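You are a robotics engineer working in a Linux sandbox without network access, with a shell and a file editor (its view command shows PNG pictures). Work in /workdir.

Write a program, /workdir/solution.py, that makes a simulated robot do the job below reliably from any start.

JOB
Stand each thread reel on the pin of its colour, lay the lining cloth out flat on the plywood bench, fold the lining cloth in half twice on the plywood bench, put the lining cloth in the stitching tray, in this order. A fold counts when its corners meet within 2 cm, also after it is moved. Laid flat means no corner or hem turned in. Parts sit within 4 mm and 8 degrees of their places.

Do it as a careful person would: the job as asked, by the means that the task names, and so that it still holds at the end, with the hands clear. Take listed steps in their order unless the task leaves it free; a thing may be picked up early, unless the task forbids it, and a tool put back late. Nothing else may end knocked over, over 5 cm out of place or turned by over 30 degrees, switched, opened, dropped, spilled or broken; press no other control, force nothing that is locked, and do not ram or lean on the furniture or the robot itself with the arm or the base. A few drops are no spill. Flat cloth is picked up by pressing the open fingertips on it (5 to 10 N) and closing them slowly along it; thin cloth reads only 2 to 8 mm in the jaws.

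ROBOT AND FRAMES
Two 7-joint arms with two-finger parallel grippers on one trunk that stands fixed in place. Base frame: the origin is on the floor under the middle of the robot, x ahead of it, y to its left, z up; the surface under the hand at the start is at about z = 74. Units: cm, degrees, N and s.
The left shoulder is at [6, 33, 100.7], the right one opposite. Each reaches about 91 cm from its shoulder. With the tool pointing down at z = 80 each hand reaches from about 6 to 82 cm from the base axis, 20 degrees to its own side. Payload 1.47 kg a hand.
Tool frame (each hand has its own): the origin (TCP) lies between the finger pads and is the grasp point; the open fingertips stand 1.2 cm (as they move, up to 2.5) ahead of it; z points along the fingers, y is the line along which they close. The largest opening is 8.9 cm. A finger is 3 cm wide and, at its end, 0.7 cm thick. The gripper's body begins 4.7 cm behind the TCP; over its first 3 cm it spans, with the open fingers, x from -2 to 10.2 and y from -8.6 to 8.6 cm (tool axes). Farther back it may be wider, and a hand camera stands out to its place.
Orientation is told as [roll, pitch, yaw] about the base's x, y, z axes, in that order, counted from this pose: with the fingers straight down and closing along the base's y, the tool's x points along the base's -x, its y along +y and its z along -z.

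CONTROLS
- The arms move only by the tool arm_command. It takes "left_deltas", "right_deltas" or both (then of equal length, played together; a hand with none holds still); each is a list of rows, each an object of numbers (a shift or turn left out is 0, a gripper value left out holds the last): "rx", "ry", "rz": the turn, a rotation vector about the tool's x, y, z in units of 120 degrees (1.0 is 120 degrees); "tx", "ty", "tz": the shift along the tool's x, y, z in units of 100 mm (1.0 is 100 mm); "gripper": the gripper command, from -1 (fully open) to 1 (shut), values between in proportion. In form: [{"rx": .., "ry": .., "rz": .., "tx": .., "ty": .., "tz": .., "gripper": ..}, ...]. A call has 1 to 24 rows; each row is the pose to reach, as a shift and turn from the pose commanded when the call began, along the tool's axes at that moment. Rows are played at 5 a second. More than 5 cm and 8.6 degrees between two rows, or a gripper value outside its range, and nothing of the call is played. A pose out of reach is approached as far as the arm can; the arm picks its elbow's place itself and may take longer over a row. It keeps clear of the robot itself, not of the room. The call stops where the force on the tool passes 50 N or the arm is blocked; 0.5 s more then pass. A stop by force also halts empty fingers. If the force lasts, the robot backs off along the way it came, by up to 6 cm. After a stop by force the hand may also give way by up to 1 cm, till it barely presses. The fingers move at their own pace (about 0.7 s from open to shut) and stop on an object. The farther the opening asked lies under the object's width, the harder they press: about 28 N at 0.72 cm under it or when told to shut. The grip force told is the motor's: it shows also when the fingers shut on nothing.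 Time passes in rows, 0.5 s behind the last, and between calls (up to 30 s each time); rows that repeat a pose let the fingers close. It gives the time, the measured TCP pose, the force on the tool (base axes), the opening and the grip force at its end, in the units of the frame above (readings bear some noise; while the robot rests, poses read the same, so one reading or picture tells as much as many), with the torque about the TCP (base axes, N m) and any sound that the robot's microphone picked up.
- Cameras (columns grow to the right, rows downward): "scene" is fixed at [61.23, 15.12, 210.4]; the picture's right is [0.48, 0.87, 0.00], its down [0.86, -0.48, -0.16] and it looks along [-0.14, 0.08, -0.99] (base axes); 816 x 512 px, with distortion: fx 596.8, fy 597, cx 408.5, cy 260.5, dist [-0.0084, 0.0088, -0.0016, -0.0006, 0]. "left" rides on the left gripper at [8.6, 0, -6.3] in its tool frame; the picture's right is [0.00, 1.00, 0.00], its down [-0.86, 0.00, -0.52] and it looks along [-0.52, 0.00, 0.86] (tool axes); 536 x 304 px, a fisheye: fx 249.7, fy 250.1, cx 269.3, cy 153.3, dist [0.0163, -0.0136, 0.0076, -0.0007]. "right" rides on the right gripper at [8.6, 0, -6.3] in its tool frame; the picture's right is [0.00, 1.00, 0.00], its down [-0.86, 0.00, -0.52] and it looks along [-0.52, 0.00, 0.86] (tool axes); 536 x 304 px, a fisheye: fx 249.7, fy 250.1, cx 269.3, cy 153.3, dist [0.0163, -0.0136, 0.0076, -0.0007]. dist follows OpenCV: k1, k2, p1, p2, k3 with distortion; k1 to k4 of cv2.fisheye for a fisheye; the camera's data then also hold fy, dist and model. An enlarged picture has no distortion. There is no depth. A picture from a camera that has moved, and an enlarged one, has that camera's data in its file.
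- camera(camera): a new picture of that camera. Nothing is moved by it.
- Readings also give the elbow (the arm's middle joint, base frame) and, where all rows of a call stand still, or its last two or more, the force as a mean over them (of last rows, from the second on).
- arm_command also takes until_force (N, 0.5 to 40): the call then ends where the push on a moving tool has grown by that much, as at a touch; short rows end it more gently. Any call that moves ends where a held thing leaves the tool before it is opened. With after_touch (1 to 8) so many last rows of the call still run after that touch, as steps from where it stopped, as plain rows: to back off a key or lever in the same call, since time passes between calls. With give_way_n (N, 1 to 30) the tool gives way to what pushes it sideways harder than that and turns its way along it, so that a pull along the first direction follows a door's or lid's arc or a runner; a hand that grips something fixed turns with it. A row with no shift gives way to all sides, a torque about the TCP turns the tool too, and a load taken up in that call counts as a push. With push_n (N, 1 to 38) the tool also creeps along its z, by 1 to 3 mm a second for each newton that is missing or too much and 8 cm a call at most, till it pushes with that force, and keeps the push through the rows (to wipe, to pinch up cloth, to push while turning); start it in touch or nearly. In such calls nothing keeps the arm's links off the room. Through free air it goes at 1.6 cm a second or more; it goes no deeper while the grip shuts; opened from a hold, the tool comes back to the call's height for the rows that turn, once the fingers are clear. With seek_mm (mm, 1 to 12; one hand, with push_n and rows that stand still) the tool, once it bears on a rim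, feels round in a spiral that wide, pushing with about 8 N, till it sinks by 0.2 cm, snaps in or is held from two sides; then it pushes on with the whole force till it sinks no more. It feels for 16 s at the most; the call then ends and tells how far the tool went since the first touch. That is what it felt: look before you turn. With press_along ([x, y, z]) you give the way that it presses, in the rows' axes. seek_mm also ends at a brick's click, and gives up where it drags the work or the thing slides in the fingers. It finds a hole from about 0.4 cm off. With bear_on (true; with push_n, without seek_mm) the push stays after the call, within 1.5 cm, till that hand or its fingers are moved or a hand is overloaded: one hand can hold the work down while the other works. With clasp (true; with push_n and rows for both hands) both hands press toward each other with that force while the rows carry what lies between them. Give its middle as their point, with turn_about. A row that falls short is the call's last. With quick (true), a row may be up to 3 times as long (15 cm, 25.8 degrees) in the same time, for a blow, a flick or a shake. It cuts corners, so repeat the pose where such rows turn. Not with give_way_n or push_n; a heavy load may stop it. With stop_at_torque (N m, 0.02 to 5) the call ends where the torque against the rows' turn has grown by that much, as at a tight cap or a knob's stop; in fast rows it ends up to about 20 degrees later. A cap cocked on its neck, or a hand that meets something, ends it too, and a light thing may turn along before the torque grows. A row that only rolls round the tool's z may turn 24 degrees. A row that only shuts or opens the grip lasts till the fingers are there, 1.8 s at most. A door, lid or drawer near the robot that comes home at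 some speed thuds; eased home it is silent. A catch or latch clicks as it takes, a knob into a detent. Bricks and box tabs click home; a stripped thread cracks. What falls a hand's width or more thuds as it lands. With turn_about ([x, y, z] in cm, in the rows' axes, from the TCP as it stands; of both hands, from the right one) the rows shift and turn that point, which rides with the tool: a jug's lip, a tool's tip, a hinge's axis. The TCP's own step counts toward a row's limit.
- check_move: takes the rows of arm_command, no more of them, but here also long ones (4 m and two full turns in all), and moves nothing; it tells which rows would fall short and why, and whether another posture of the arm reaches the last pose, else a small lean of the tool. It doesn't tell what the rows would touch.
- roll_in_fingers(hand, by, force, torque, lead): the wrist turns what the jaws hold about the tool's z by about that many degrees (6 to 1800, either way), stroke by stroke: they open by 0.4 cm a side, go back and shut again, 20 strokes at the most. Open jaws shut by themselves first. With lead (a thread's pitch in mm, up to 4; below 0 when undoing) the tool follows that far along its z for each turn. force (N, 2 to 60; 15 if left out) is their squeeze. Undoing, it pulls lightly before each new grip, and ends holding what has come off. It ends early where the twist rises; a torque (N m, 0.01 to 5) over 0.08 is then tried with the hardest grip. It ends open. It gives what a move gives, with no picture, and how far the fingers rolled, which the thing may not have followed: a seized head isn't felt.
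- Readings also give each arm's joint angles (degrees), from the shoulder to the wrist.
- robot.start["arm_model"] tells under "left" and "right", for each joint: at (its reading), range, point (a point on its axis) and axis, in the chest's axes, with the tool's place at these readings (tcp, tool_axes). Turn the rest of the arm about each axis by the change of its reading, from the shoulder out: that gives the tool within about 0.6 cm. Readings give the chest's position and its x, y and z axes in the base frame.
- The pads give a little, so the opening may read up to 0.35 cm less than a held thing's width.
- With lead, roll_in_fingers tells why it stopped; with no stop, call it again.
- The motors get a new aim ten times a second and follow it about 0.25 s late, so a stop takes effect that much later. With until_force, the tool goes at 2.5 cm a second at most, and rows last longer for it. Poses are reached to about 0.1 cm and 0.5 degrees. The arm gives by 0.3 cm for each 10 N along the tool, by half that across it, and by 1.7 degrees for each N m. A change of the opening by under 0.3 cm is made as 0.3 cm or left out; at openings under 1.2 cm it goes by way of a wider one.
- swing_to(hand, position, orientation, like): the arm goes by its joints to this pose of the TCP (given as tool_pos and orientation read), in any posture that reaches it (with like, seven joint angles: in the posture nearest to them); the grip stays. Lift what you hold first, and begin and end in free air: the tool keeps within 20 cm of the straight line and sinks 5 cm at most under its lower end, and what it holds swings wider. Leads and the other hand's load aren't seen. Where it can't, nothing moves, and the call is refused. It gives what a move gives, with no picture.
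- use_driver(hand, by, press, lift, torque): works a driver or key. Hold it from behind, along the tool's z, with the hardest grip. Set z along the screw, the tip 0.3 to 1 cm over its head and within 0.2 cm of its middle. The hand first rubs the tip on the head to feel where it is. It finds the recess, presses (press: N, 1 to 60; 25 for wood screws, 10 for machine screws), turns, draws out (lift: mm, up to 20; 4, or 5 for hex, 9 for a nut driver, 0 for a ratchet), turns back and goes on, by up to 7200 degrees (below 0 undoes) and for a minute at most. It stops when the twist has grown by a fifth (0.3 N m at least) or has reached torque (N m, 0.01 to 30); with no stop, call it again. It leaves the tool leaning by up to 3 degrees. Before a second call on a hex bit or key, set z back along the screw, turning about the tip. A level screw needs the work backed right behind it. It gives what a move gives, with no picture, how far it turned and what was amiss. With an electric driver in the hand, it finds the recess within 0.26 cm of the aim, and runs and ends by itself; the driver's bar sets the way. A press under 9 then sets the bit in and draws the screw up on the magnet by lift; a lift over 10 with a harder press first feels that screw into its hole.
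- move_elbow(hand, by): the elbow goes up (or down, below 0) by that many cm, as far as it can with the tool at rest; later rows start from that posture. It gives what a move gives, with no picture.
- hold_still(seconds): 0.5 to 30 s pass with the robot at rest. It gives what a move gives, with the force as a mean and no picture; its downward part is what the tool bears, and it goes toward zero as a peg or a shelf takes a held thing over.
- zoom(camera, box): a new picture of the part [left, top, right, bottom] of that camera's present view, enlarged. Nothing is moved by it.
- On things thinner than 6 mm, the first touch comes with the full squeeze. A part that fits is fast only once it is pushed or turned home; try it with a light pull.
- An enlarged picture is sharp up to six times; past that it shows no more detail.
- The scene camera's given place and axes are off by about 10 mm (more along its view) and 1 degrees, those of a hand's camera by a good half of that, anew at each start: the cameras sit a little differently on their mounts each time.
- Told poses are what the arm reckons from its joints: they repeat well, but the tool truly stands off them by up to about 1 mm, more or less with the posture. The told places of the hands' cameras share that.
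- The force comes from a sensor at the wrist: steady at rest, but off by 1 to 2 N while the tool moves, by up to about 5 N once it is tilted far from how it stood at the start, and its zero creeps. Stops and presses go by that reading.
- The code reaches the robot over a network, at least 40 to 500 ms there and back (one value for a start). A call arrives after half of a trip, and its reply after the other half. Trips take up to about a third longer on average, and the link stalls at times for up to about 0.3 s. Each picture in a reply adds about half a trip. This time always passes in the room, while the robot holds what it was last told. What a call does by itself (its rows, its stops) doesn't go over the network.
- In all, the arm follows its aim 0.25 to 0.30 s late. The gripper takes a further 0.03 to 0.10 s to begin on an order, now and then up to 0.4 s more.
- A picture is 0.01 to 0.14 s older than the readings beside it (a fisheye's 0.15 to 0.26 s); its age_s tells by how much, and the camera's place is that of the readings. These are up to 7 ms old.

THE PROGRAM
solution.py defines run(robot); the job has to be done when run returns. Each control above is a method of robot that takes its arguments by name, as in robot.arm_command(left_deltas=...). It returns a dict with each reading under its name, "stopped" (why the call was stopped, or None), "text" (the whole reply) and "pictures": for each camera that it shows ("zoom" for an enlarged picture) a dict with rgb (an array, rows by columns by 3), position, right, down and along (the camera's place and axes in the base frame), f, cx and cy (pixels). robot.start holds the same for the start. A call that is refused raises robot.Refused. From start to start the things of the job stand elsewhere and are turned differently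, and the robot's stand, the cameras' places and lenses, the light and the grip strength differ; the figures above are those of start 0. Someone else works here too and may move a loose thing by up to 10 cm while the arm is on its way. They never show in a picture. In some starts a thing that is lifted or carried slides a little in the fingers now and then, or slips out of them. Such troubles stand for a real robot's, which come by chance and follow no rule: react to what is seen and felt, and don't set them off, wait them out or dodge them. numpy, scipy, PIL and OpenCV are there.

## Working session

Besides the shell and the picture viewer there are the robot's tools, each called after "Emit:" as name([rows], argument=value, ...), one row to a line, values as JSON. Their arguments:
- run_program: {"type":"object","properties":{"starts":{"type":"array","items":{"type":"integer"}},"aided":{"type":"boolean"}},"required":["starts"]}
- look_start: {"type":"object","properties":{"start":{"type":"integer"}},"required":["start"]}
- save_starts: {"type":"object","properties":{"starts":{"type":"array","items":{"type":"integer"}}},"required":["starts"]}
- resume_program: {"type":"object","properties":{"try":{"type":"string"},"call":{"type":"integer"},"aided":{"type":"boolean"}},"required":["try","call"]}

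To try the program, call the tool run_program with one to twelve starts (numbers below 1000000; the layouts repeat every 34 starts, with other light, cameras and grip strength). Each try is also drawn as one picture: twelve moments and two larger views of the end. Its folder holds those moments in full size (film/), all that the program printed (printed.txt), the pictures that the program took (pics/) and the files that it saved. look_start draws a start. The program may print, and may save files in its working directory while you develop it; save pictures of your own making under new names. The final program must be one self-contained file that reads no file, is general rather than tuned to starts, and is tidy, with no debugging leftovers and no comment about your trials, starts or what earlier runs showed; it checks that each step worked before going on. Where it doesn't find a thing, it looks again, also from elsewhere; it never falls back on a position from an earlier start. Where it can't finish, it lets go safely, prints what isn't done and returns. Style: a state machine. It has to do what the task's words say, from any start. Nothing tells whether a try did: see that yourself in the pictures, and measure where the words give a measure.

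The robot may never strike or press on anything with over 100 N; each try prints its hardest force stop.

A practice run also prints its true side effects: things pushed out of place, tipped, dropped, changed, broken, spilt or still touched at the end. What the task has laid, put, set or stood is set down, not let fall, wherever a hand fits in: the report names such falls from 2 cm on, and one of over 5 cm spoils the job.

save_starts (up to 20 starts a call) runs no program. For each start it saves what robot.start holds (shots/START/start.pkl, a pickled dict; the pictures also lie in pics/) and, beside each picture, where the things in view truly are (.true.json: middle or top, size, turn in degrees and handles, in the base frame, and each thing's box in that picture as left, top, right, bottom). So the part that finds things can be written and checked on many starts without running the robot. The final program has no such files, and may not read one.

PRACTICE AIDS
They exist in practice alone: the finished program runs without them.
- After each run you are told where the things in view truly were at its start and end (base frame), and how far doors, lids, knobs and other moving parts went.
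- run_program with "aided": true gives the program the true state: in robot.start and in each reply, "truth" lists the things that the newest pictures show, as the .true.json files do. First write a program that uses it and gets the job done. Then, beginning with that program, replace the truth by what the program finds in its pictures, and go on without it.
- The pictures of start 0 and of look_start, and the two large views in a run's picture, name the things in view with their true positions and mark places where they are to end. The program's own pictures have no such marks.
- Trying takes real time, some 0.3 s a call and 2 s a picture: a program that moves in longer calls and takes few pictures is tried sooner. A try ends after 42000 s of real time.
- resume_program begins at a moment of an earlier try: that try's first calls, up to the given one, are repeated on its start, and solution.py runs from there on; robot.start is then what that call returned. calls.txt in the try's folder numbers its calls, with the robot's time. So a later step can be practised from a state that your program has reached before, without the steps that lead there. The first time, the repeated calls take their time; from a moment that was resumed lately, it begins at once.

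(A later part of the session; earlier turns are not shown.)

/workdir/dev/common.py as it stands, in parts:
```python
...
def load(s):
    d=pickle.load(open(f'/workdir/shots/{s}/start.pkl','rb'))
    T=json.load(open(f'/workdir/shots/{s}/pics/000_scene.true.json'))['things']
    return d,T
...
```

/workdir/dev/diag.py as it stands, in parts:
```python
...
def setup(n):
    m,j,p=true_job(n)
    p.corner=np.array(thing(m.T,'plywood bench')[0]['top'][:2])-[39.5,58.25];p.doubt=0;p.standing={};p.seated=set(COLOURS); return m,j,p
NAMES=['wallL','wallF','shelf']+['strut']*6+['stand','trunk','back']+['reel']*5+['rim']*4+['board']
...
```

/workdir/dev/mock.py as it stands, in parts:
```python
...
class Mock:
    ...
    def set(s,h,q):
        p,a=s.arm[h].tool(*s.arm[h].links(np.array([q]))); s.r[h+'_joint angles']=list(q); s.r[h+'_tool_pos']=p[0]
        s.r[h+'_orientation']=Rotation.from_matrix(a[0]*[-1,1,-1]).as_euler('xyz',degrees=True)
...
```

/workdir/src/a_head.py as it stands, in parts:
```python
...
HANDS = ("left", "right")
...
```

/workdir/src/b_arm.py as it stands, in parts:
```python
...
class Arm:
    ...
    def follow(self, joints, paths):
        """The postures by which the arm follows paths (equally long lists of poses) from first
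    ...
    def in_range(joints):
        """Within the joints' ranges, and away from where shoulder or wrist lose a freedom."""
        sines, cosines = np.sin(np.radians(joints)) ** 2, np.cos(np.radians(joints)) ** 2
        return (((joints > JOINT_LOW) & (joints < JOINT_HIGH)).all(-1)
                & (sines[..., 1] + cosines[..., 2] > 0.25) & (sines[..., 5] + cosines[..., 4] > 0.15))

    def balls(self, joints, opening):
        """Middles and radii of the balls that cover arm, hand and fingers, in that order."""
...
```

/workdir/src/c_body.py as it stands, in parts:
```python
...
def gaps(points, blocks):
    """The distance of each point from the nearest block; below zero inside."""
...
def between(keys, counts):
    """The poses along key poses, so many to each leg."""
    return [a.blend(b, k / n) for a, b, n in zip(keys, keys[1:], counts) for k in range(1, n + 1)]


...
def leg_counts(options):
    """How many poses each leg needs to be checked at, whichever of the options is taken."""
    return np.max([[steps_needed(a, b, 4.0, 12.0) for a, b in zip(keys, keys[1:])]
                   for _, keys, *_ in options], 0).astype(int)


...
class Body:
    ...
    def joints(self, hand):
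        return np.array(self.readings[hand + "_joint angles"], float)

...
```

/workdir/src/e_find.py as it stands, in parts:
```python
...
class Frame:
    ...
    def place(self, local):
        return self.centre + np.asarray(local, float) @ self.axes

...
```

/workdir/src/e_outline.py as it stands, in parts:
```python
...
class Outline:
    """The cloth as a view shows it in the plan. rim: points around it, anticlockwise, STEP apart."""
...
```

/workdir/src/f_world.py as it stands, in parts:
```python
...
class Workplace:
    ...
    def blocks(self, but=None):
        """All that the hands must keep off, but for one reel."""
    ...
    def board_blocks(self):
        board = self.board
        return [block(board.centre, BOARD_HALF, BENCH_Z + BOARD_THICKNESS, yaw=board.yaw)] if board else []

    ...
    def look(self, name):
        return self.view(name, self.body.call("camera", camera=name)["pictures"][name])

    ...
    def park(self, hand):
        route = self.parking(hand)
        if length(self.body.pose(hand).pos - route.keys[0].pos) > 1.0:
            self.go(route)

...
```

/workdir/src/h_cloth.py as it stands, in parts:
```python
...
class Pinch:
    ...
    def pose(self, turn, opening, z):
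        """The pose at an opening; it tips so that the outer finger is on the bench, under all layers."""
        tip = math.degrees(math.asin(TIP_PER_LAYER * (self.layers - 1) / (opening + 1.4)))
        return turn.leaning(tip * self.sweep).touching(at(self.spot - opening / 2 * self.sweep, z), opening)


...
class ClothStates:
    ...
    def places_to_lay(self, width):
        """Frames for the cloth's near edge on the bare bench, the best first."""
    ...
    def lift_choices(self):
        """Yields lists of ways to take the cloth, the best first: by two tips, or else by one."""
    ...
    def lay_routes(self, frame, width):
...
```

```bash
cd /workdir; cat src/e_find.py; cat exp/dbg.py; cat dev/lib.py dev/mock.py dev/mockd.py dev/diag.py dev/par.sh build.sh
```

```text
# ---------------------------------------------------------------- finding things

# Tones counted from the bench's, and how far they stray.
TONES = {
    "wood": ((-0.05, 0.0, 0.0), (0.35, 0.04, 0.05)),
    "flange": ((0.1, -0.11, 0.21), (0.4, 0.04, 0.06)),
    "pink": ((-0.4, 0.7, 0.55), (0.45, 0.15, 0.13)),
    "black": ((-1.25, -0.08, 0.2), (0.35, 0.1, 0.13)),
    "white": ((0.0, -0.08, 0.19), (0.4, 0.045, 0.055)),
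    "blue": ((-0.7, -0.45, 0.62), (0.45, 0.17, 0.17)),
    "yellow": ((-0.4, 0.09, -0.85), (0.45, 0.1, 0.22)),
}


def likeness(seen, name):
    """From 1 where a tone is the named one to 0 where it is far from it or unseen."""
    tone, spread = np.array(TONES[name], np.float32)
    return np.nan_to_num(1 / (1 + (np.square((seen - tone) / spread).sum(-1) / 5) ** 3))


@dataclass(frozen=True)
class Frame:
    """A place and a turn in the plan."""
    centre: np.ndarray
    yaw: float

    @property
    def axes(self):
        return np.array([way(self.yaw), across(way(self.yaw))])

    def place(self, local):
        return self.centre + np.asarray(local, float) @ self.axes

    def local(self, xy):
        return (np.asarray(xy, float)[..., :2] - self.centre) @ self.axes.T


def find_bench(views):
    """The bench's front and left edges: the best place for its outline around bare wood."""
    grid = Grid((0.0, -90.0), (125.0, 110.0), 0.5)
    depth, width = round(BENCH_DEPTH / grid.cell), round(BENCH_WIDTH / grid.cell)
    score = 0.0
    for view in views:
        seen = cv2.GaussianBlur(view.tones_at(grid.points(BENCH_Z)), (3, 3), 0)
        for axis, sign in itertools.product((0, 1), (-1, 1)):
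            inner, outer = np.roll(seen, 2 * sign, axis), np.roll(seen, -2 * sign, axis)
            step = np.nan_to_num(np.clip(length((inner - outer) * [1, 3, 3]) - 0.08, 0, 0.3))
            edge = step * likeness(inner, "wood") * (1.3 - likeness(np.roll(seen, -7 * sign, axis), "wood"))
            total = np.cumsum(edge, 1 - axis)
            if axis == 0:
                side = (total[:, width:] - total[:, :-width])[depth * (sign > 0):][:grid.shape[0] - depth]
            else:
                side = (total[depth:] - total[:-depth])[:, width * (sign > 0):][:, :grid.shape[1] - width]
            score = score + side
    score = ndimage.gaussian_filter(score, 1.5)
    return grid.place(np.unravel_index(score.argmax(), score.shape))


def find_board(views, low, high, tray):
    """The reel board: a strip a little darker than the wood around it. None if it isn't seen."""
    grid = Grid(low, high, 0.5)
    off_tray = (np.abs(tray.local(grid.points(0.0))) - TRAY_HALF).max(-1) > 5.0
    slopes = 0.0
    for view in views:
        seen = view.tones_at(grid.points(BENCH_Z + BOARD_THICKNESS))
        brown = ndimage.binary_erosion(off_tray & (length(seen[..., 1:]) < 0.14))
        lightness = cv2.GaussianBlur(np.nan_to_num(seen[..., 0]), (0, 0), 1.0)
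        slopes = slopes + np.clip(np.gradient(lightness), -0.04, 0.04) * brown / len(views)
    cells = Grid((-18.0, -18.0), (18.1, 18.1), grid.cell).points(0.0)
    best, found = 0.008, None
    for yaw in np.arange(0.0, 180.0, 3.0):
        frame = Frame(np.zeros(2), yaw)
        inside = np.clip(0.5 + (BOARD_HALF - np.abs(frame.local(cells))).min(-1) / grid.cell, 0, 1)
        rims = np.gradient(-inside)
        score = sum(cv2.filter2D(s, -1, r) for s, r in zip(slopes, rims)) / np.hypot(*rims).sum()
        if score.max() > best:
            best, found = score.max(), Frame(grid.place(np.unravel_index(score.argmax(), score.shape)), yaw)
    return found


PINS = np.array([[(k - 2) * PIN_SPACING, PIN_ROW] for k in range(len(COLOURS))])


def find_tray(view, low, high):
    """The tray, roughly, by the row of coloured discs under its pins. None if it isn't seen."""
    grid = Grid(low, high, 0.4)
    seen = view.tones_at(grid.points(DISC_Z))
    scores = []
    for colour in COLOURS:
        like = likeness(seen, colour)
        scores.append(ring_mean(like, 0.5, DISC_RADIUS, grid.cell) - 2 * ring_mean(like, 2.8, 3.6, grid.cell))
    frames = [Frame(grid.place(cell) - Frame(np.zeros(2), yaw).place(pin), yaw)
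              for pin, score in zip(PINS, scores) for cell in peaks(score, 0.5, 9)[:2] for yaw in range(0, 360, 2)]
    if not frames:
        return None
    discs = np.array([frame.place(PINS) for frame in frames])
    total = sum(np.maximum(grid.read(score, discs[:, k]), 0) for k, score in enumerate(scores))
    return frames[total.argmax()] if total.max() > 2.2 else None


def find_discs(view, tray):
    """The middles of the discs that show near their places on a tray."""
    discs = {}
    for colour, place in zip(COLOURS, at(tray.place(PINS), DISC_Z)):
        middle, radius, share = fit_circle(view, place, DISC_RADIUS)
        face = likeness(view.tones_at(middle + at(1.6 * spokes(24), 0.0)), colour).mean()
        if share > 0.55 and face > 0.55 and abs(radius / DISC_RADIUS - 1) < 0.12:
            discs[colour] = middle
    return discs


def thread_colour(view, top):
    """The colour of the thread under a standing reel's top, or None if it doesn't show."""
    toward = view.position - top
    if length(toward[:2]) < 0.22 * toward[2]:
        return None
    side = [at(top[:2] + 1.35 * way(bearing(toward) + turn), top[2] - down)
            for turn in (-20, 0, 20) for down in (2.5, 3.0, 3.5, 4.0, 4.5)]
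    seen = view.tones_at(np.array(side))
    like, colour = max((likeness(seen, colour).mean(), colour) for colour in COLOURS)
    return colour if like > 0.5 else None


def find_reel_tops(view, low, high, z=BENCH_Z + REEL_HEIGHT + 0.5):
    """The tops of standing reels, as seen at a height, each with its colour: pale rings around dark bores."""
    grid = Grid(low, high, 0.2)
    seen = np.nan_to_num(view.tones_at(grid.points(z)), nan=-3.0)
    ring = ring_mean(seen, 0.75, 1.2, grid.cell)
    spread = np.sqrt(np.abs(ring_mean(seen[..., 0] ** 2, 0.75, 1.2, grid.cell) - ring[..., 0] ** 2))
    contrast = ring[..., 0] - ring_mean(seen[..., 0], 0.0, 0.4, grid.cell)
    tops = []
    for cell in peaks((contrast - 2.5 * spread) * (likeness(ring, "flange") > 0.4), 0.1, 11)[:12]:
        top, radius, share = fit_circle(view, at(grid.place(cell), z), REEL_RADIUS)
        if share > 0.45 and abs(radius / REEL_RADIUS - 1) < 0.15 and length(top[:2] - grid.place(cell)) < 0.45:
            tops.append((top, thread_colour(view, top)))
    return tops


def find_blobs(view, colour, low, high, known_balls):
    """Places, best first, where a patch of a reel's colour and size shows."""
    grid = Grid(low, high, 0.3)
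    points = grid.points(BENCH_Z + 2.0)
    like = likeness(view.tones_at(points), colour) * ~view.hidden(points, known_balls)
    score = ring_mean(like, 0.0, 1.3, grid.cell) - 1.5 * ring_mean(like, 3.6, 4.8, grid.cell)
    return list(at(grid.place(peaks(cv2.GaussianBlur(score, (0, 0), 1.0), 0.35, 21)), BENCH_Z + 2.0))


def reel_agreement(view, like, middles, axes):
    """How well a picture's likeness to the thread bears out poses of a reel."""
    toward = unit(view.position - middles)
    side = unit(np.cross(axes, toward))
    frames = np.stack([axes, side, np.cross(side, axes)], 1)
    on = [(along, 1.35 * way(turn)[1], 1.35 * way(turn)[0])
          for along in (-2.4, -2.0, -0.8, 0.8, 2.0, 2.4) for turn in (-58, -25, 0, 25, 58)]
    off = [(along, aside, 0.0) for along in (-2.0, -0.8, 0.8, 2.0) for aside in (-2.1, -1.7, 1.7, 2.1)]
    on, off = (middles[:, None] + np.array(spots) @ frames for spots in (on, off))
    lengthwise = np.cross(toward, side)
    ends = [middles + sign * (REEL_HEIGHT / 2 * axes + (beyond + 1.5 * np.abs((axes * toward).sum(1))[:, None])
                              * lengthwise) + aside * side
            for sign in (-1, 1) for beyond in (0.25, 0.6) for aside in (-0.7, 0.0, 0.7)]
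    off = np.concatenate([off, np.stack(ends, 1)], 1)
    seen = [cv2.remap(like, np.nan_to_num(view.pixels(spots), nan=-9).astype(np.float32), None, cv2.INTER_LINEAR)
            for spots in (on, off)]
    return seen[0].mean(1) - seen[1].mean(1)


def fit_reel(views, colour, near, known_balls):
    """The middle and axis of a reel that lies anyhow near a point, and how well they fit (1 at best)."""
    grid = Grid(near - 12.0, near + 12.0, 0.15)
    points = grid.points(near[2])
    likes = []
    for view in views:
        like = likeness(tones(view.rgb) - view.camera.wood, colour)
        covered = view.pixels(points[view.hidden(points, known_balls)])
        mask = np.zeros(like.shape, bool)
        mask[tuple(covered[np.isfinite(covered[:, 0])].astype(int).T[::-1])] = True
        likes.append(np.where(ndimage.binary_dilation(mask, iterations=2), np.minimum(like, 0.3), like))
    random = np.random.default_rng(0)
    best = np.column_stack([np.tile(near, (8, 1)), at(spokes(16)[:8], 0.0)])
    for spread in np.geomspace(2.5, 0.06, 12):
        tries = best[random.integers(len(best), size=1200)]
        tries = tries + spread * random.normal(size=tries.shape) * [1.0, 1.0, 0.7, 0.3, 0.3, 0.2]
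        tries[:, 3:] = unit(tries[:, 3:])
        tries[:, 2] = np.maximum(tries[:, 2], BENCH_Z + 1.4 + 1.4 * np.abs(tries[:, 5]))
        score = np.mean([reel_agreement(view, cv2.GaussianBlur(like, (0, 0), 1.0 + 2 * spread), tries[:, :3],
                                        tries[:, 3:]) for view, like in zip(views, likes)], 0)
        score = score - 0.15 * np.abs(tries[:, 5])
        best = tries[np.argsort(-score)[:25]]
    return best[0, :3], best[0, 3:], score.max()


import time as _time, json as _json, traceback as _tb
np.set_printoptions(precision=2,suppress=True,linewidth=200)
_t0=_time.time()
_log=open('log.txt','w')
_n=[0]
LIMIT=[3300,900]
class _Watchdog(BaseException): pass
_states=[0]; _cloth=[0]
def log(*a): print(*a,file=_log,flush=True)
def truth(b,name): return [t for t in b.readings.get('truth',[]) if t['name']==name]
def cloth_truth(b):
    c=truth(b,'lining cloth')
    return c[0] if c else None
_jl=open('joints.jsonl','w')
_call=Body.call
def _logged(self,control,**a):
    if _time.time()-_t0>LIMIT[0] or _n[0]>LIMIT[1]:
        log('WATCHDOG'); raise _Watchdog()
    _n[0]+=1; before={h:self.joints(h) for h in HANDS}
    try: r=_call(self,control,**a)
    except self.robot.Refused as e:
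        log(f'  #{_n[0]} REFUSED',e); raise
    _jl.write(_json.dumps({'n':_n[0],'control':control,'args':a,**{k:v for k,v in r.items() if k not in('pictures',)}})+'\n'); _jl.flush()
    if control in('camera','zoom'):
        log(f"  #{_n[0]} {control} {a['camera']}")
        for p in r['pictures'].values(): p['n']=_n[0]
        return r
    s=f"  #{_n[0]} [{r.get('time_s',0):.1f}s real {_time.time()-_t0:.0f} cpu {_time.process_time():.0f}] {control[:5]} { {k:v for k,v in a.items() if isinstance(v,(int,float))} or ''}"
    for h in HANDS:
        if h+'_deltas' in a or a.get('hand')==h:
            p=self.pose(h); s+=f" {h[0].upper()} {p.pos} h{p.heading:.0f} l{np.round(p.lean)} w{self.opening(h)} F{self.force(h)}"
            if 'like' in a: s+=f" dq {np.abs(self.joints(h)-before[h]).max():.0f} off {np.abs(self.joints(h)-a['like']).max():.1f}"
    log(s)
    ex=[l for l in r['text'].split('\n') if not l.startswith(('left_','right_','chest','time_s','left joints','right joints','taken','stops so far','hardest'))]
    if ex: log('       ',' '.join(ex)[:260])
    c=cloth_truth(self)
    if c and _cloth[0] and control=='arm_command': log('      C',' '.join(','.join(map(str,p)) for p in c['own_corners']),c['lies_open'],c['top_z'])
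    return r
Body.call=_logged
_enter=Job.enter
def _entered(self,state):
    _states[0]+=1
    if _states[0]>600 or _time.time()-_t0>LIMIT[0]:
        log('WATCHDOG'); raise _Watchdog()
    log('STATE',state.__name__,*([self.colour,self.hand,self.tilt,self.spot] if 'reel' in state.__name__ else []))
    try: nxt=_enter(self,state)
    except (Setback,self.body.robot.Refused) as e:
        log('SETBACK',e); raise
    except Exception:
        log('CRASH',_tb.format_exc()); raise
    if state.__name__=='begin_cloth': _cloth[0]=1
    if state.__name__=='look_at_cloth':
        o=self.cloth; c=cloth_truth(self.body)
        log(f'  LOOK #{_n[0]} area {o.area:.0f} sides {o.sides} uneven {o.unevenness:.1f} folds {self.folds} way {self.fold_way} stuck {self.tries["stuck"]}',c and (c['lies_open'],c['own_corners']))
    if state.__name__ in('survey','begin_cloth'):
        p=self.place
        for c in p.cameras.values(): log('CAM',c.name,c.error)
        log('PLACE',p.corner,p.tray,p.board,p.standing)
        _json.dump({'cams':{c.name:[c.error.tolist(),c.wood.tolist()] for c in p.cameras.values()},'corner':p.corner.tolist(),'tray':[*p.tray.centre,p.tray.yaw],'board':p.board and [*p.board.centre,p.board.yaw]},open('calib.json','w'))
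    if state.__name__=='find_reel': log('  LYING',self.lying,self.place.standing.get(self.colour))
    if self.body.readings.get('truth') and 'reel' in state.__name__ and state.__name__ not in('choose_reel','plan_reel'):
        log('  TRUTH',[(*t['centre'],t['tilt']) for t in truth(self.body,'thread reel')])
    return nxt
Job.enter=_entered
_pinch=Job.pinch
def _pinched(self,grips):
    _pinch(self,grips)
    for h,(p,t) in grips.items(): log(f'  PINCH {h} corner {p.corner} in {bearing(p.inward):.0f} layers {p.layers} depth {p.depth} skew {p.skew} h{t.heading:.0f} lean {np.round(t.lean)} -> w {self.body.opening(h)}')
Job.pinch=_pinched
_seen=Pinch.seen_in
def _seen_in(self,*a):
    r=_seen(self,*a); log('  SEEN',self.corner,'->',r.corner); return r
Pinch.seen_in=_seen_in
_run=run
def run(robot):
    try: _run(robot)
    except _Watchdog: print('WATCHDOG')
import glob,sys,os,time,re
from common import *
from mont import montage
for _f in sorted(glob.glob('/workdir/src/*.py')): exec(compile(open(_f).read(),_f,'exec'))
np.set_printoptions(precision=2,suppress=True,linewidth=170)
def calls(run): return {j['n']:j for j in map(json.loads,open(f'/workdir/runs/{run}/joints.jsonl'))}
def run_views(run):
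    """call number -> View, with that run's calibration"""
    D=f'/workdir/runs/{run}'; J=calls(run); cal=json.load(open(D+'/calib.json')) if os.path.exists(D+'/calib.json') else None
    cams={c:Camera(c,loadpic(f'{D}/pics/000_{c}.png')) for c in('scene','left','right')}
    if cal:
        for c in cams: cams[c].error=np.array((cal['cams'][c][0]+[0])[:7])
    fs=sorted((f for f in glob.glob(D+'/pics/*.png') if not os.path.basename(f).startswith('000')),key=lambda f:int(os.path.basename(f).split('_')[0]))
    ns=[n for n,j in J.items() if j['control'] in('camera','zoom')]
    class L(dict):
        def __missing__(s,n):
            v=View(cams[n],loadpic(f'{D}/pics/000_{n}.png')) if isinstance(n,str) else View(cams[J[n]['args']['camera']],loadpic(fs[ns.index(n)])); s[n]=v
            prev=[j for k,j in J.items() if not isinstance(n,str) and k<n and 'left_width' in j]
            if prev:
                for h in HANDS:
                    c,r=Arm(h,[0,0,100.7]).balls(np.array([prev[-1][h+'_joint angles']]),prev[-1][h+'_width']); v.balls+=list(zip(c[0],r))
            return v
    V=L(); V.ns=ns; V.J=J; V.cams=cams; V.cal=cal; return V
from lib import *
ORD=['blue','white','pink','yellow','black']
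class Mock:
    """kinematics only"""
    class Refused(Exception): pass
    def __init__(s,n):
        s.start,s.T=load(n); s.r={k:v for k,v in s.start.items() if k!='pictures'}; s.r['stopped']=None
        s.arm={h:Arm(h,s.start['chest position']) for h in HANDS}; s.swings=0
    def set(s,h,q):
        p,a=s.arm[h].tool(*s.arm[h].links(np.array([q]))); s.r[h+'_joint angles']=list(q); s.r[h+'_tool_pos']=p[0]
        s.r[h+'_orientation']=Rotation.from_matrix(a[0]*[-1,1,-1]).as_euler('xyz',degrees=True)
    def swing_to(s,hand,position,orientation,like): s.set(hand,like); s.swings+=1; return dict(s.r)
    def camera(s,camera): return {'pictures':s.start['pictures']}
def true_job(n):
    m=Mock(n); j=Job(m); p=j.place; T=m.T
    t=thing(T,'stitching tray','centre')[0]; p.tray=Frame(np.array(t['centre'][:2]),t['yaw'])
    t=thing(T,'reel board')[0]; p.board=Frame(np.array(t['centre'][:2]),t['yaw']+90)
    p.standing={c:np.array(t['centre'])+[0,0,2.8] for c,t in zip(ORD,thing(T,'thread reel'))}
    return m,j,p
if __name__=='__main__':
  for n in map(int,sys.argv[1:]):
    m,j,p=true_job(n); o=f'{n}:'; t0=time.process_time()
    try:
        for a in ((60, 12, 24), (0, 40, 32), (0, 12, 21), (-60, 12, 24)): p.look_at('right',at(p.pin('white'),DISC_Z),*a)
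        p.park('right')
        for a in ((-80, 12, 26), (0, 25, 36), (0, 0, 20), (60, 12, 24)): p.look_at('left',np.median(list(p.standing.values()),0),*a)
        o+=f' sw{m.swings}'
        p.corner=np.array(thing(m.T,'plywood bench')[0]['top'][:2])-[39.5,58.25];p.doubt=0;p.note_heap(p.first_views[0])
        while j.choose_reel()==j.plan_reel and m.swings<70:
            j.plan_reel();h=j.hand;o+=f" {j.colour[:3]}:{h[0]}{j.tilt}"+('' if j.spot is None else str(j.spot[:2].round().astype(int)))
            p.park(OTHER[h]);r=j.reel_route(h,p.standing[j.colour],j.tilt,REEL_OPENING);p.go(r)
            r=j.pin_route(h,j.tilt) if j.spot is None else j.reel_route(h,j.spot,j.tilt,REEL_OPENING);p.go(r);p.standing[j.colour]=j.spot
            if j.spot is None:p.seated.add(j.colour);del p.standing[j.colour]
    except Exception as e:o+=' FAIL '+repr(e)
    print(o,f'sw{m.swings} cpu {time.process_time()-t0:.0f}',flush=True)
from diag import *
from tips import draw
ims=[]
for n in map(int,sys.argv[1:]):
    m,j,p=setup(n); o=f'{n}:'; t0=time.process_time()
    for h in HANDS: p.park(h)
    v=p.look('scene'); lane=Grid(p.corner+[2,20],p.corner+[50,97],1.5).points(74.); o+=f" park{j.body.pose('left').pos.round()} hid{v.hidden(lane).sum()}"
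    def d(routes): return ' '.join(f"{r.hand[0]}{r.note[0].corner.round().astype(int)}h{r.note[1].heading:.0f}t{length(r.note[1].lean):.0f}s{r.note[0].skew:.0f}" for r in routes)
    j.cloth=Outline(v,*p.bounds)
    for k,ways in enumerate(j.lift_choices()):
        pl=list(filter(None,map(j.lift_routes,ways)))
        if pl: break
    if pl:
        routes=min(pl,key=total_price); o+=f' lift#{k} '+d(routes)+f' cpu {time.process_time()-t0:.0f}'
        for r in routes: m.set(r.hand,r.postures[-1])
        j.holding=[r.hand for r in routes]
        for w in(33,50):
            for k,f in enumerate(j.places_to_lay(min(w+4,43))):
                rs=j.lay_routes(f,w)
                if rs: o+=f' lay#{k} x{rs[0].keys[1].tips[0]-rs[0].keys[3].tips[0]:.0f}'; break
            else: o+=' NOLAY'
    else: o+=' NOLIFT'
    f=j.places_to_lay(37.1)[0]; c=f.place([[0,0],[21.5,0],[21.5,18.55],[0,18.55]]); j.fold_way=f.axes[1]
    r=j.carry_route(c); o+=' carry '+(d([r])+f' {r.price:.0f} lean{np.round(r.keys[-1].lean)} sw{r.keys[-1].heading-r.keys[0].heading:.0f}' if r else 'NONE')
    print(o,f'cpu {time.process_time()-t0:.0f}',flush=True)
from mock import *
def setup(n):
    m,j,p=true_job(n)
    p.corner=np.array(thing(m.T,'plywood bench')[0]['top'][:2])-[39.5,58.25];p.doubt=0;p.standing={};p.seated=set(COLOURS); return m,j,p
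NAMES=['wallL','wallF','shelf']+['strut']*6+['stand','trunk','back']+['reel']*5+['rim']*4+['board']
def why(j,hand,keys,sw):
    b=j.body; arm=b.arm[hand]; q,ok=arm.solve([keys[0]],sw)
    if not ok[0]: return 'unreached'
    cnt=leg_counts([(0,keys)]); P,k=arm.follow(q,[between(keys,cnt)]); P=P[0]; leg=lambda i:int(np.searchsorted(np.cumsum(cnt),i))
    if not k[0]:
        bad=np.flatnonzero(~arm.in_range(P)); return f'range leg{leg(bad[0])} {P[bad[0]].round()}' if len(bad) else 'miss'
    mid,rad=arm.balls(P,PINCH_OPENING); bl=j.place.blocks()+j.place.board_blocks()
    sp=np.array([gaps(mid,[x])-rad-b.MARGINS for x in bl]); i=np.unravel_index(sp.argmin(),sp.shape)
    return f'{sp.min():.1f} {NAMES[i[0]]} leg{leg(i[1])} ball{i[2]} at {mid[i[1],i[2]].round()}'
if __name__=='__main__':
    m,j,p=setup(int(sys.argv[1])); f=j.places_to_lay(37.1)[0]
    c=f.place([[0,-18.55],[43,-18.55],[43,18.55],[0,18.55]]); h=c.copy(); h[1]=(c[0]+c[1])/2; h[2]=(c[2]+c[3])/2
    for name,C,hand,k,tw,L in(('F1',c,'left',2,-1,1),('F2 r->l near',h,'right',0,1,2),('F2 r->l far',h,'left',1,-1,2),('F2 l->r near',h,'right',3,-1,2),('F2 l->r far',h,'left',2,1,2)):
        pinch=corner_pinch(C,k,tw,layers=L); goal=corner_pinch(C,k-tw,-tw,layers=L)
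        for cost,keys,note in j.pinch_options(hand,pinch,lambda a,t:j.fold_poses(hand,a,t,goal,0.),skews=(0.,)):
            if cost in(0,14): print(name,hand,f'h{note[1].heading:.0f} lean{np.round(note[1].lean)}',' | '.join(why(j,hand,keys,s) for s in(0.,-25.)))
#!/bin/bash
# run a script over layouts 0..33 on two cores
cd /workdir/dev; export OMP_NUM_THREADS=1 OPENBLAS_NUM_THREADS=1
timeout 400 python $1 $(seq 0 16) > ../tmp/m1 2>&1 &
timeout 400 python $1 $(seq 17 33) > ../tmp/m2 2>&1; wait; cat ../tmp/m1 ../tmp/m2
#!/bin/bash
cd /workdir; cat src/*.py "$@" > solution.py; python -c "import ast;ast.parse(open('/workdir/solution.py').read())"
```

```bash
cd /workdir/dev; cat > d2.py <<'EOF'
from diag import *
def why_on(j,hand,keys):
    b=j.body; arm=b.arm[hand]; q=b.joints(hand)[None]
    cnt=leg_counts([(0,keys)]); P,k=arm.follow(q,[between(keys,cnt)]); P=P[0]; leg=lambda i:int(np.searchsorted(np.cumsum(cnt),i))
    if not k[0]:
        bad=np.flatnonzero(~arm.in_range(P)); return f'range leg{leg(bad[0])} {P[bad[0]].round()}' if len(bad) else 'miss'
    mid,rad=arm.balls(P,PINCH_OPENING); bl=j.place.blocks()+j.place.board_blocks()
    sp=np.array([gaps(mid,[x])-rad-b.MARGINS for x in bl]); i=np.unravel_index(sp.argmin(),sp.shape)
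    return f'{sp.min():.1f} {NAMES[i[0]]} leg{leg(i[1])} ball{i[2]} at {mid[i[1],i[2]].round()}'
if __name__=='__main__':
  for n in map(int,sys.argv[1:]):
    m,j,p=setup(n)
    for h in HANDS: p.park(h)
    v=p.look('scene'); j.cloth=Outline(v,*p.bounds)
    for k,ways in enumerate(j.lift_choices()):
        pl=list(filter(None,map(j.lift_routes,ways)))
        if pl: break
    routes=min(pl,key=total_price)
    for r in routes: m.set(r.hand,r.postures[-1]); print(r.hand,r.keys[-1],r.postures[-1].round(), j.body.pose(r.hand))
    j.holding=[r.hand for r in routes]
    old=j.cloth_routes
    def spy(options,**how):
        for h in options:
            for c,keys in options[h]: print(h,c,why_on(j,h,keys))
        return old(options,**how)
    j.cloth_routes=spy
    f=j.places_to_lay(37.1)[0]; print(f); print(j.lay_routes(f,33))
EOF
python d2.py 1 4 2>&1 | cut -c1-250 | head -70
```

```text
right Pose(pos=array([ 53.23,   5.33, 124.82]), heading=np.float64(-90.0), lean=(np.float64(18.63469136807336), np.float64(15.124426521909925))) [ 42.  16.  -4.  58.   1.  82. 128.] Pose(pos=array([ 21.01, -58.98, 101.  ]), heading=np.float64(-45.000
left Pose(pos=array([ 53.  ,  23.16, 124.62]), heading=np.float64(90.00000000000003), lean=(np.float64(24.46919483528156), np.float64(-5.1243052322271225))) [ 14. -14.  -2.  94.  -1.  75. 102.] Pose(pos=array([ 31.99,  48.  , 101.  ]), heading=np.flo
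Frame(centre=array([28.  , 14.45]), yaw=0)
right 0 -14.9 back leg4 ball4 at [-20. -18.  99.]
right 15 -10.2 back leg4 ball4 at [-15. -12. 101.]
right 27 -6.0 trunk leg4 ball7 at [ -1.  -2. 110.]
left 0 range leg2 [-49. -49.  79. 171.  86.  40.  41.]
left 15 range leg4 [-42. -57.  72. 176.  70.  58.  53.]
left 27 -1.2 trunk leg5 ball4 at [ -2.   9. 117.]
right 0 -15.5 back leg4 ball5 at [-20. -18. 104.]
right 15 -10.5 back leg4 ball5 at [-15. -12. 107.]
right 27 -6.5 trunk leg4 ball7 at [ -1.  -1. 107.]
left 0 range leg2 [-50. -51.  80. 171.  87.  43.  41.]
left 15 range leg4 [-42. -58.  73. 176.  71.  59.  52.]
left 27 -1.4 trunk leg5 ball4 at [ -2.   9. 117.]
right 0 -15.7 back leg4 ball5 at [-21. -18. 102.]
right 15 -10.7 back leg4 ball5 at [-16. -12. 105.]
right 27 -6.7 trunk leg4 ball7 at [ -1.  -1. 106.]
left 0 range leg2 [-51. -54.  80. 171.  88.  45.  41.]
left 15 range leg4 [-43. -59.  74. 176.  72.  60.  52.]
left 27 -1.8 trunk leg5 ball4 at [ -2.   9. 116.]
right 0 -15.6 back leg4 ball5 at [-21. -18.  98.]
right 15 -10.9 back leg4 ball5 at [-16. -12. 102.]
right 27 -7.1 trunk leg3 ball6 at [ -2.  -2. 107.]
left 0 range leg2 [-52. -59.  82. 171.  90.  50.  41.]
left 15 range leg4 [-44. -63.  76. 176.  74.  64.  51.]
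left 27 -2.5 trunk leg5 ball4 at [ -2.   8. 115.]
[]
right Pose(pos=array([ 53.1 ,   9.06, 124.86]), heading=np.float64(-90.0), lean=(np.float64(22.37313187384916), np.float64(19.98606940234509))) [ 47.  14.  -7.  64.   2.  72. 131.] Pose(pos=array([ 21.  , -58.99, 101.  ]), heading=np.float64(-45.0000
left Pose(pos=array([ 53.75,  29.05, 124.5 ]), heading=np.float64(89.99999999999999), lean=(np.float64(5.979697924124083), np.float64(-0.49316603312285534))) [  8.   6.  -4.  64.   0. 104.  94.] Pose(pos=array([ 28.98,  52.27, 101.  ]), heading=np.fl
Frame(centre=array([28.  , 19.45]), yaw=0)
right 0 -13.6 back leg4 ball4 at [-19. -16. 101.]
right 15 -9.0 back leg4 ball4 at [-14. -11. 103.]
right 27 -5.7 trunk leg2 ball4 at [ -4.  -5. 105.]
left 0 range leg2 [-62. -49.  77. 171.  87.  43.  27.]
left 15 range leg4 [-56. -56.  72. 176.  70.  57.  38.]
left 27 -0.4 trunk leg5 ball4 at [  2.   8. 116.]
right 0 -14.3 back leg4 ball5 at [-19. -16. 103.]
right 15 -9.5 back leg4 ball5 at [-14. -11. 106.]
right 27 -7.1 trunk leg4 ball6 at [ -5.  -3. 109.]
left 0 range leg2 [-63. -51.  78. 171.  88.  45.  27.]
left 15 range leg4 [-57. -58.  73. 176.  71.  59.  38.]
left 27 -0.5 trunk leg5 ball4 at [  2.   8. 116.]
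right 0 -14.4 back leg4 ball5 at [-19. -16. 101.]
right 15 -9.7 back leg4 ball5 at [-15. -11. 105.]
right 27 -7.4 trunk leg4 ball6 at [ -5.  -3. 108.]
left 0 range leg2 [-63. -53.  79. 171.  89.  47.  27.]
left 15 range leg4 [-57. -59.  74. 176.  72.  60.  37.]
left 27 -0.6 trunk leg5 ball4 at [  2.   7. 115.]
right 0 range leg2 [ -36. -110.   86.  135.   99.   92.  101.]
right 15 -9.8 back leg4 ball5 at [-15. -11. 102.]
right 27 -7.7 trunk leg5 ball6 at [ -5.  -3. 108.]
left 0 range leg2 [-64. -58.  80. 171.  90.  52.  27.]
left 15 range leg4 [-58. -62.  75. 176.  73.  63.  36.]
left 27 -0.8 trunk leg5 ball4 at [  3.   7. 114.]
[]
```

```bash
cd /workdir/dev; sed -i 's/for r in routes: m.set(r.hand,r.postures\[-1\])$/for r in routes: m.set(r.hand,r.postures[-1]); j.body.readings.update(m.r)/' mockd.py; sed -i 's/for r in routes: m.set(r.hand,r.postures\[-1\]); print/for r in routes: m.set(r.hand,r.postures[-1]); j.body.readings.update(m.r); print/' d2.py; python d2.py 1 4 2>&1 | cut -c1-200 | head -70
```

```text
right Pose(pos=array([ 53.23,   5.33, 124.82]), heading=np.float64(-90.0), lean=(np.float64(18.63469136807336), np.float64(15.124426521909925))) [ 42.  16.  -4.  58.   1.  82. 128.] Pose(pos=array([ 5
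left Pose(pos=array([ 53.  ,  23.16, 124.62]), heading=np.float64(90.00000000000003), lean=(np.float64(24.46919483528156), np.float64(-5.1243052322271225))) [ 14. -14.  -2.  94.  -1.  75. 102.] Pose(p
Frame(centre=array([28.  , 14.45]), yaw=0)
right 0 range leg3 [103.   5. -47. 152. -29.  18. 173.]
right 15 4.1 shelf leg0 ball12 at [ 61. -16. 122.]
right 27 4.1 shelf leg0 ball12 at [ 61. -16. 122.]
left 0 range leg1 [  5. -16.  -4. 174. -12.   7. 103.]
left 15 range leg2 [ 10. -15.  -7. 171.  -4.  24.  97.]
left 27 -0.8 back leg5 ball4 at [ -6.  34. 128.]
right 0 range leg2 [ 57.   7.  -7. 147. -33.  20. 169.]
right 15 5.1 back leg4 ball0 at [  1. -30. 101.]
right 27 5.5 back leg4 ball0 at [  2. -29. 101.]
left 0 range leg1 [  5. -16.  -4. 174. -12.   7. 103.]
left 15 range leg2 [ 10. -15.  -7. 171.  -4.  24.  97.]
left 27 -0.7 back leg5 ball4 at [ -6.  34. 128.]
right 0 range leg2 [ 54.   7.  -4. 147. -33.  20. 170.]
right 15 5.2 back leg4 ball0 at [  1. -29. 101.]
right 27 5.6 back leg4 ball0 at [  2. -29. 101.]
left 0 range leg1 [  5. -16.  -4. 174. -12.   7. 103.]
left 15 range leg2 [ 10. -15.  -7. 171.  -4.  24.  98.]
left 27 -0.7 back leg5 ball4 at [ -6.  34. 128.]
right 0 range leg2 [ 51.   7.  -1. 146. -34.  20. 171.]
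right 15 5.2 back leg4 ball0 at [  1. -29. 101.]
right 27 5.6 back leg4 ball0 at [  2. -29. 101.]
left 0 range leg1 [  5. -16.  -4. 174. -11.   7. 102.]
left 15 range leg2 [ 10. -15.  -7. 171.  -4.  24.  98.]
left 27 -0.7 back leg5 ball4 at [ -6.  34. 128.]
[]
right Pose(pos=array([ 53.1 ,   9.06, 124.86]), heading=np.float64(-90.0), lean=(np.float64(22.37313187384916), np.float64(19.98606940234509))) [ 47.  14.  -7.  64.   2.  72. 131.] Pose(pos=array([ 53
left Pose(pos=array([ 53.75,  29.05, 124.5 ]), heading=np.float64(89.99999999999999), lean=(np.float64(5.979697924124083), np.float64(-0.49316603312285534))) [  8.   6.  -4.  64.   0. 104.  94.] Pose(
Frame(centre=array([28.  , 19.45]), yaw=0)
right 0 range leg1 [111.  23. -72. 129.  22.   7. 117.]
right 15 4.0 back leg3 ball0 at [  0. -33. 101.]
right 27 4.5 back leg4 ball0 at [  0. -31. 101.]
left 0 range leg1 [  0. -16.  -8. 174.  -2.   7.  84.]
left 15 range leg3 [ -1. -20.  -8. 175.  -6.  25.  87.]
left 27 -1.3 back leg5 ball5 at [ -6.  41. 128.]
right 0 range leg2 [ 75.  13. -17. 141. -26.  21. 172.]
right 15 4.6 back leg4 ball0 at [  1. -30. 101.]
right 27 5.0 back leg4 ball0 at [  1. -30. 101.]
left 0 range leg1 [  1. -16.  -9. 174.  -3.   7.  85.]
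left 15 range leg3 [ -1. -20.  -8. 175.  -7.  25.  87.]
left 27 -1.3 back leg5 ball5 at [ -6.  41. 128.]
right 0 range leg2 [ 66.  13. -12. 139. -26.  22. 169.]
right 15 4.7 back leg4 ball0 at [  1. -30. 101.]
right 27 5.1 back leg4 ball0 at [  1. -30. 101.]
left 0 range leg1 [  1. -16.  -9. 174.  -3.   7.  85.]
left 15 range leg3 [ -1. -20.  -8. 175.  -7.  25.  87.]
left 27 -1.3 back leg5 ball5 at [ -6.  41. 128.]
right 0 range leg2 [ 63.  13.  -8. 138. -28.  23. 170.]
right 15 4.7 back leg4 ball0 at [  1. -30. 101.]
right 27 5.1 back leg4 ball0 at [  1. -30. 101.]
left 0 range leg1 [  1. -16.  -9. 174.  -4.   7.  86.]
left 15 range leg3 [ -1. -20.  -8. 175.  -7.  25.  87.]
left 27 -1.3 back leg5 ball5 at [ -6.  41. 128.]
[]
```

```bash
cd /workdir; ls runs | tail -30 | tr '\n' ' '; ls runs/007_start1/ runs/007_start1/film 2>/dev/null | head -40; python - <<'EOF'
import pickle
s=pickle.load(open('/workdir/shots/0/start.pkl','rb'))
for j in s['arm_model']['left']['joints'] if 'joints' in s['arm_model']['left'] else s['arm_model']['left']: print(j)
EOF
cat exp/e3.py | head -120
```

```text
005_start14 005_start18 005_start19 005_start21 005_start32 005_start5 006_start124 006_start127 006_start158 006_start161 006_start192 006_start195 006_start25 006_start43 006_start59 006_start77 006_start9 006_start93 007_start0 007_start14 007_start17 007_start23 007_start25 007_start26 007_start29 007_start30 007_start31 007_start4 007_start8 007_start9 at
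range
point
axis
slides
tcp
tool_axes
import os
VAR=[(3,-1,3,True),(4.5,-1,4.5,True),(3,-1,1,False),(4.5,.7,4.5,False),(3,-1,3,False),(2,-1,2,False)]
def pinch(b,specs,push):
    # specs: hand -> (edge point, inward dir, heading, inner, outer, end)
    G={};op={}
    for h,(e,d,hd,i,o,end) in specs.items():
        op[h]=i-o; G[h]=autolean(b,h,at(e+d*(i+o)/2,77),hd,63.5)
    b.move({**{h:G[h].at_height(86) for h in G},'open':op},{h:G[h].at_height(75+tip_ahead(op[h])) for h in G},dict({h:G[h].at_height(74+tip_ahead(op[h])) for h in G},speed=3)); rep(b,'down')
    n=10; tr={}
    for h,(e,d,hd,i,o,end) in specs.items():
        tr[h]=[]
        for t in list(np.linspace(0,1,n+1))+[1]:
            w=op[h]*(1-t); z=b.pose(h).pos[2] if push else 73.95+tip_ahead(w)
            tr[h].append((b.unwound(h,G[h].to(at(e+d*((i+o)/2*(1-t)+end*t),z))),w))
    b.play(tr,**({'push_n':7} if push else {})); rep(b,'pinch')
    b.move({h:b.pose(h).raised(2) for h in G},speed=10); rep(b,'lift')
    for h in G: b.robot.zoom(camera=h,box=[170,104,370,304])
    ok={h:b.opening(h)>0.05 for h in G}; log('RESULT',{h:specs[h][3:] for h in G},push,{h:b.opening(h) for h in G})
    return ok
def corners(b): return np.array(cloth_truth(b)['own_corners'])[:,:2]
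def head(b,h,p,d,pref):
    return min((bearing(d)+90,bearing(d)-90),key=lambda a:abs(wrap(a-pref)))
def take_edge(b,ks,V):
    todo=list(HANDS); got={}
    for extra in (0,1.5,3):
        oc=corners(b); cen=np.array(cloth_truth(b)['centre'][:2]); sp={}
        for h in todo:
            c=oc[ks[h]]; u=unit(oc[ks[OTHER[h]]]-c); d=across(u); d*=np.sign(d@(cen-c))
            sp[h]=(c+2*u,d,head(b,h,c,d,-90*SIDE[h]),V[0]+extra,V[1],V[2]+extra); got[h]=V[0]+extra
        ok=pinch(b,sp,V[3]); todo=[h for h in todo if not ok[h]]
        if not todo: break
    return got
def take_heap(b,ks):
    for h in HANDS:
        for ins in (2.5,4):
            oc=corners(b); cen=np.array(cloth_truth(b)['centre'][:2]); d=unit(cen-oc[ks[h]]); p=oc[ks[h]]+ins*d
            hd=b.outward(h,p)+np.clip(wrap(bearing(-d)-b.outward(h,p)),-150,150)
            if pinch(b,{h:(p,across(way(hd)),hd,3.5,-3.5,0)},False)[h]: break
        if h=='left': b.move({h:b.pose(h).shifted([0,7,3])})
def away(b): b.move({'left':Pose.tilted([42,28,98],-20),'right':Pose.tilted([40,-32,98],0)},quick=True,speed=40)
def run(robot):
    b=Body(robot); cam=robot.start['pictures']['scene']; log(os.getcwd())
    vi=int(abs(cam['position'][0])*100)%6
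    import re
    m=re.search(r'start(\d+)',os.getcwd())
    if m: vi=int(m.group(1))//34%6
    V=VAR[vi]; log('VARIANT',vi,V)
    reel=min(t['centre'][1] for t in robot.start['truth'] if t['name']=='thread reel'); yc=reel-22
    tray=[t for t in robot.start['truth'] if t['name']=='stitching tray' and 'top' in t][0]
    x0=[t for t in robot.start['truth'] if t['name']=='plywood bench'][0]['top'][0]-39.5
    b.move({'left':Pose.tilted([45,25,100],60),'right':Pose.tilted([40,-20,100],0)},quick=True,speed=40)
    for cyc in range(4):
        ks={'left':3,'right':2} if cyc%2==0 else {'left':0,'right':1}
        oc=corners(b)
        if length(oc[ks['left']]-oc[ks['right']])>33: take_edge(b,ks,V); hd=-90
        else: take_heap(b,ks); hd=90
        def both(x,z,w): return {'left':autolean(b,'left',[x,yc+w/2,z],hd),'right':autolean(b,'right',[x,yc-w/2,z],-hd)}
        w=min(max(length(b.pose('left').pos-b.pose('right').pos)-2,23),31)
        b.move(both(50,98,w),both(50,124,w)); rep(b,'up')
        b.move(both(50,124,38),speed=2.5,until_force=2); rep(b,'stretch')
        w=length(b.pose('left').pos-b.pose('right').pos)-.7
        xe=x0+4
        b.move(dict(both(xe+48,120,w),wait=.4),both(xe+5,79,w),dict(both(xe,76.9,w),speed=10)); rep(b,'laid')
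        b.move(dict(both(xe-3,76.9,w),open={'left':7,'right':7},speed=5),both(xe-3,84,w),both(36,92,w)); away(b); rep(b,'free')
        look_cloth(b,cam); log('LAID',cloth_truth(b))
        if cloth_truth(b)['lies_open']>.95: break
    else: return
    oc=corners(b); far=np.argsort(-oc[:,0]); ks=dict(zip(HANDS,sorted(far[:2],key=lambda k:-oc[k,1]))); kn=dict(zip(HANDS,sorted(far[2:],key=lambda k:-oc[k,1])))
    got=take_edge(b,ks,V)
    def arc(hands,goal):
        P={h:b.pose(h) for h in hands}; legs=[]
        for t,zz in((.15,.2),(.35,.36),(.55,.38),(.75,.24),(.9,.1)):
            legs.append({h:P[h].to(at(P[h].pos[:2]*(1-t)+goal(h)*t,77+zz*length(goal(h)-P[h].pos[:2]))) for h in hands})
        b.move(*legs,speed=14); rep(b,'arc')
        E={h:P[h].to(at(goal(h),77.2)) for h in hands}; d={h:unit(goal(h)-P[h].pos[:2]) for h in hands}
        b.move(E,speed=8); rep(b,'over')
        for h in hands: robot.camera(camera=h)
        b.move(dict({h:E[h].shifted(3.5*d[h]) for h in hands},open={h:7.5 for h in hands},speed=5),{h:E[h].shifted(3.5*d[h]).raised(8) for h in hands}); rep(b,'open')
        for h in hands: robot.camera(camera=h)
        away(b); look_cloth(b,cam)
    d=unit(oc[kn['left']]-oc[ks['left']])
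    def goal(h):
        oc=corners(b); return oc[kn[h]]+2*unit(oc[kn[OTHER[h]]]-oc[kn[h]])-d*got[h]
    arc(HANDS,goal); oc=corners(b); log('FOLD1',[(oc[ks[h]]-oc[kn[h]]).round(1).tolist() for h in HANDS],cloth_truth(b))
    h='right'
    for extra in (.5,2):
        oc=corners(b); u=unit(oc[kn['left']]-oc[kn['right']]); n=across(-u)
        e=oc[kn['right']]+n*8.5; ins=V[0]+extra
        if pinch(b,{h:(e,u,bearing(n),ins,V[1]-.5,V[2]+extra)},V[3])[h]: break
    arc([h],lambda h:corners(b)[kn['left']]+n*8.5-u*ins); oc=corners(b); log('FOLD2',(oc-oc[kn['left']]).round(1).tolist(),cloth_truth(b))
    e=oc[kn['left']]+n*8
    pinch(b,{h:(e,-u,bearing(n),V[0]+1.5,-2,V[2]+1.5)},V[3])
    P=b.pose(h); c=np.array(tray['top'][:2]); a=min((tray['yaw']+90*k for k in range(4)),key=lambda a:abs(wrap(a-135))); v=way(a)
    def T(s,z): return autolean(b,h,at(c+v*s,z),a-90,63)
    b.move({h:P.shifted(at(-u*8,13))},{h:P.shifted(at(-u*12,26))},{h:T(-10,104),'wait':.4},speed=14); rep(b,'hang'); robot.camera(camera='scene')
    b.move({h:T(-10,95)},{h:T(5,78)},speed=10); rep(b,'in')
    b.move({h:T(7,78),'open':{h:7},'speed':4},{h:T(7,90)}); away(b); look_cloth(b,cam)
    oc=corners(b); log('TRAY',(oc-oc[kn['left']]).round(1).tolist(),cloth_truth(b))
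```

```bash
cd /workdir; python - <<'EOF'
import pickle
s=pickle.load(open('/workdir/shots/0/start.pkl','rb'))
print(s['arm_model']['left']['range'])
EOF
ls runs/006_start43 runs/006_start43/film; ls runs/*.png 2>/dev/null | tail -5; df -h /workdir | tail -1
```

```text
[[-175.0, 175.0], [-116.0, 118.0], [-175.0, 175.0], [-3.0, 181.0], [-175.0, 175.0], [-95.0, 178.0], [-175.0, 175.0]]
runs/006_start43:
calls.txt
film
film.png
joints.jsonl
log.txt
pics
printed.txt
solution.py

runs/006_start43/film:
00_0s.png
01_13s.png
02_27s.png
03_43s.png
04_59s.png
05_74s.png
06_87s.png
07_103s.png
08_120s.png
09_138s.png
10_154s.png
11_172s.png
/dev/vda        252G  1.9G   80G   3% /
```

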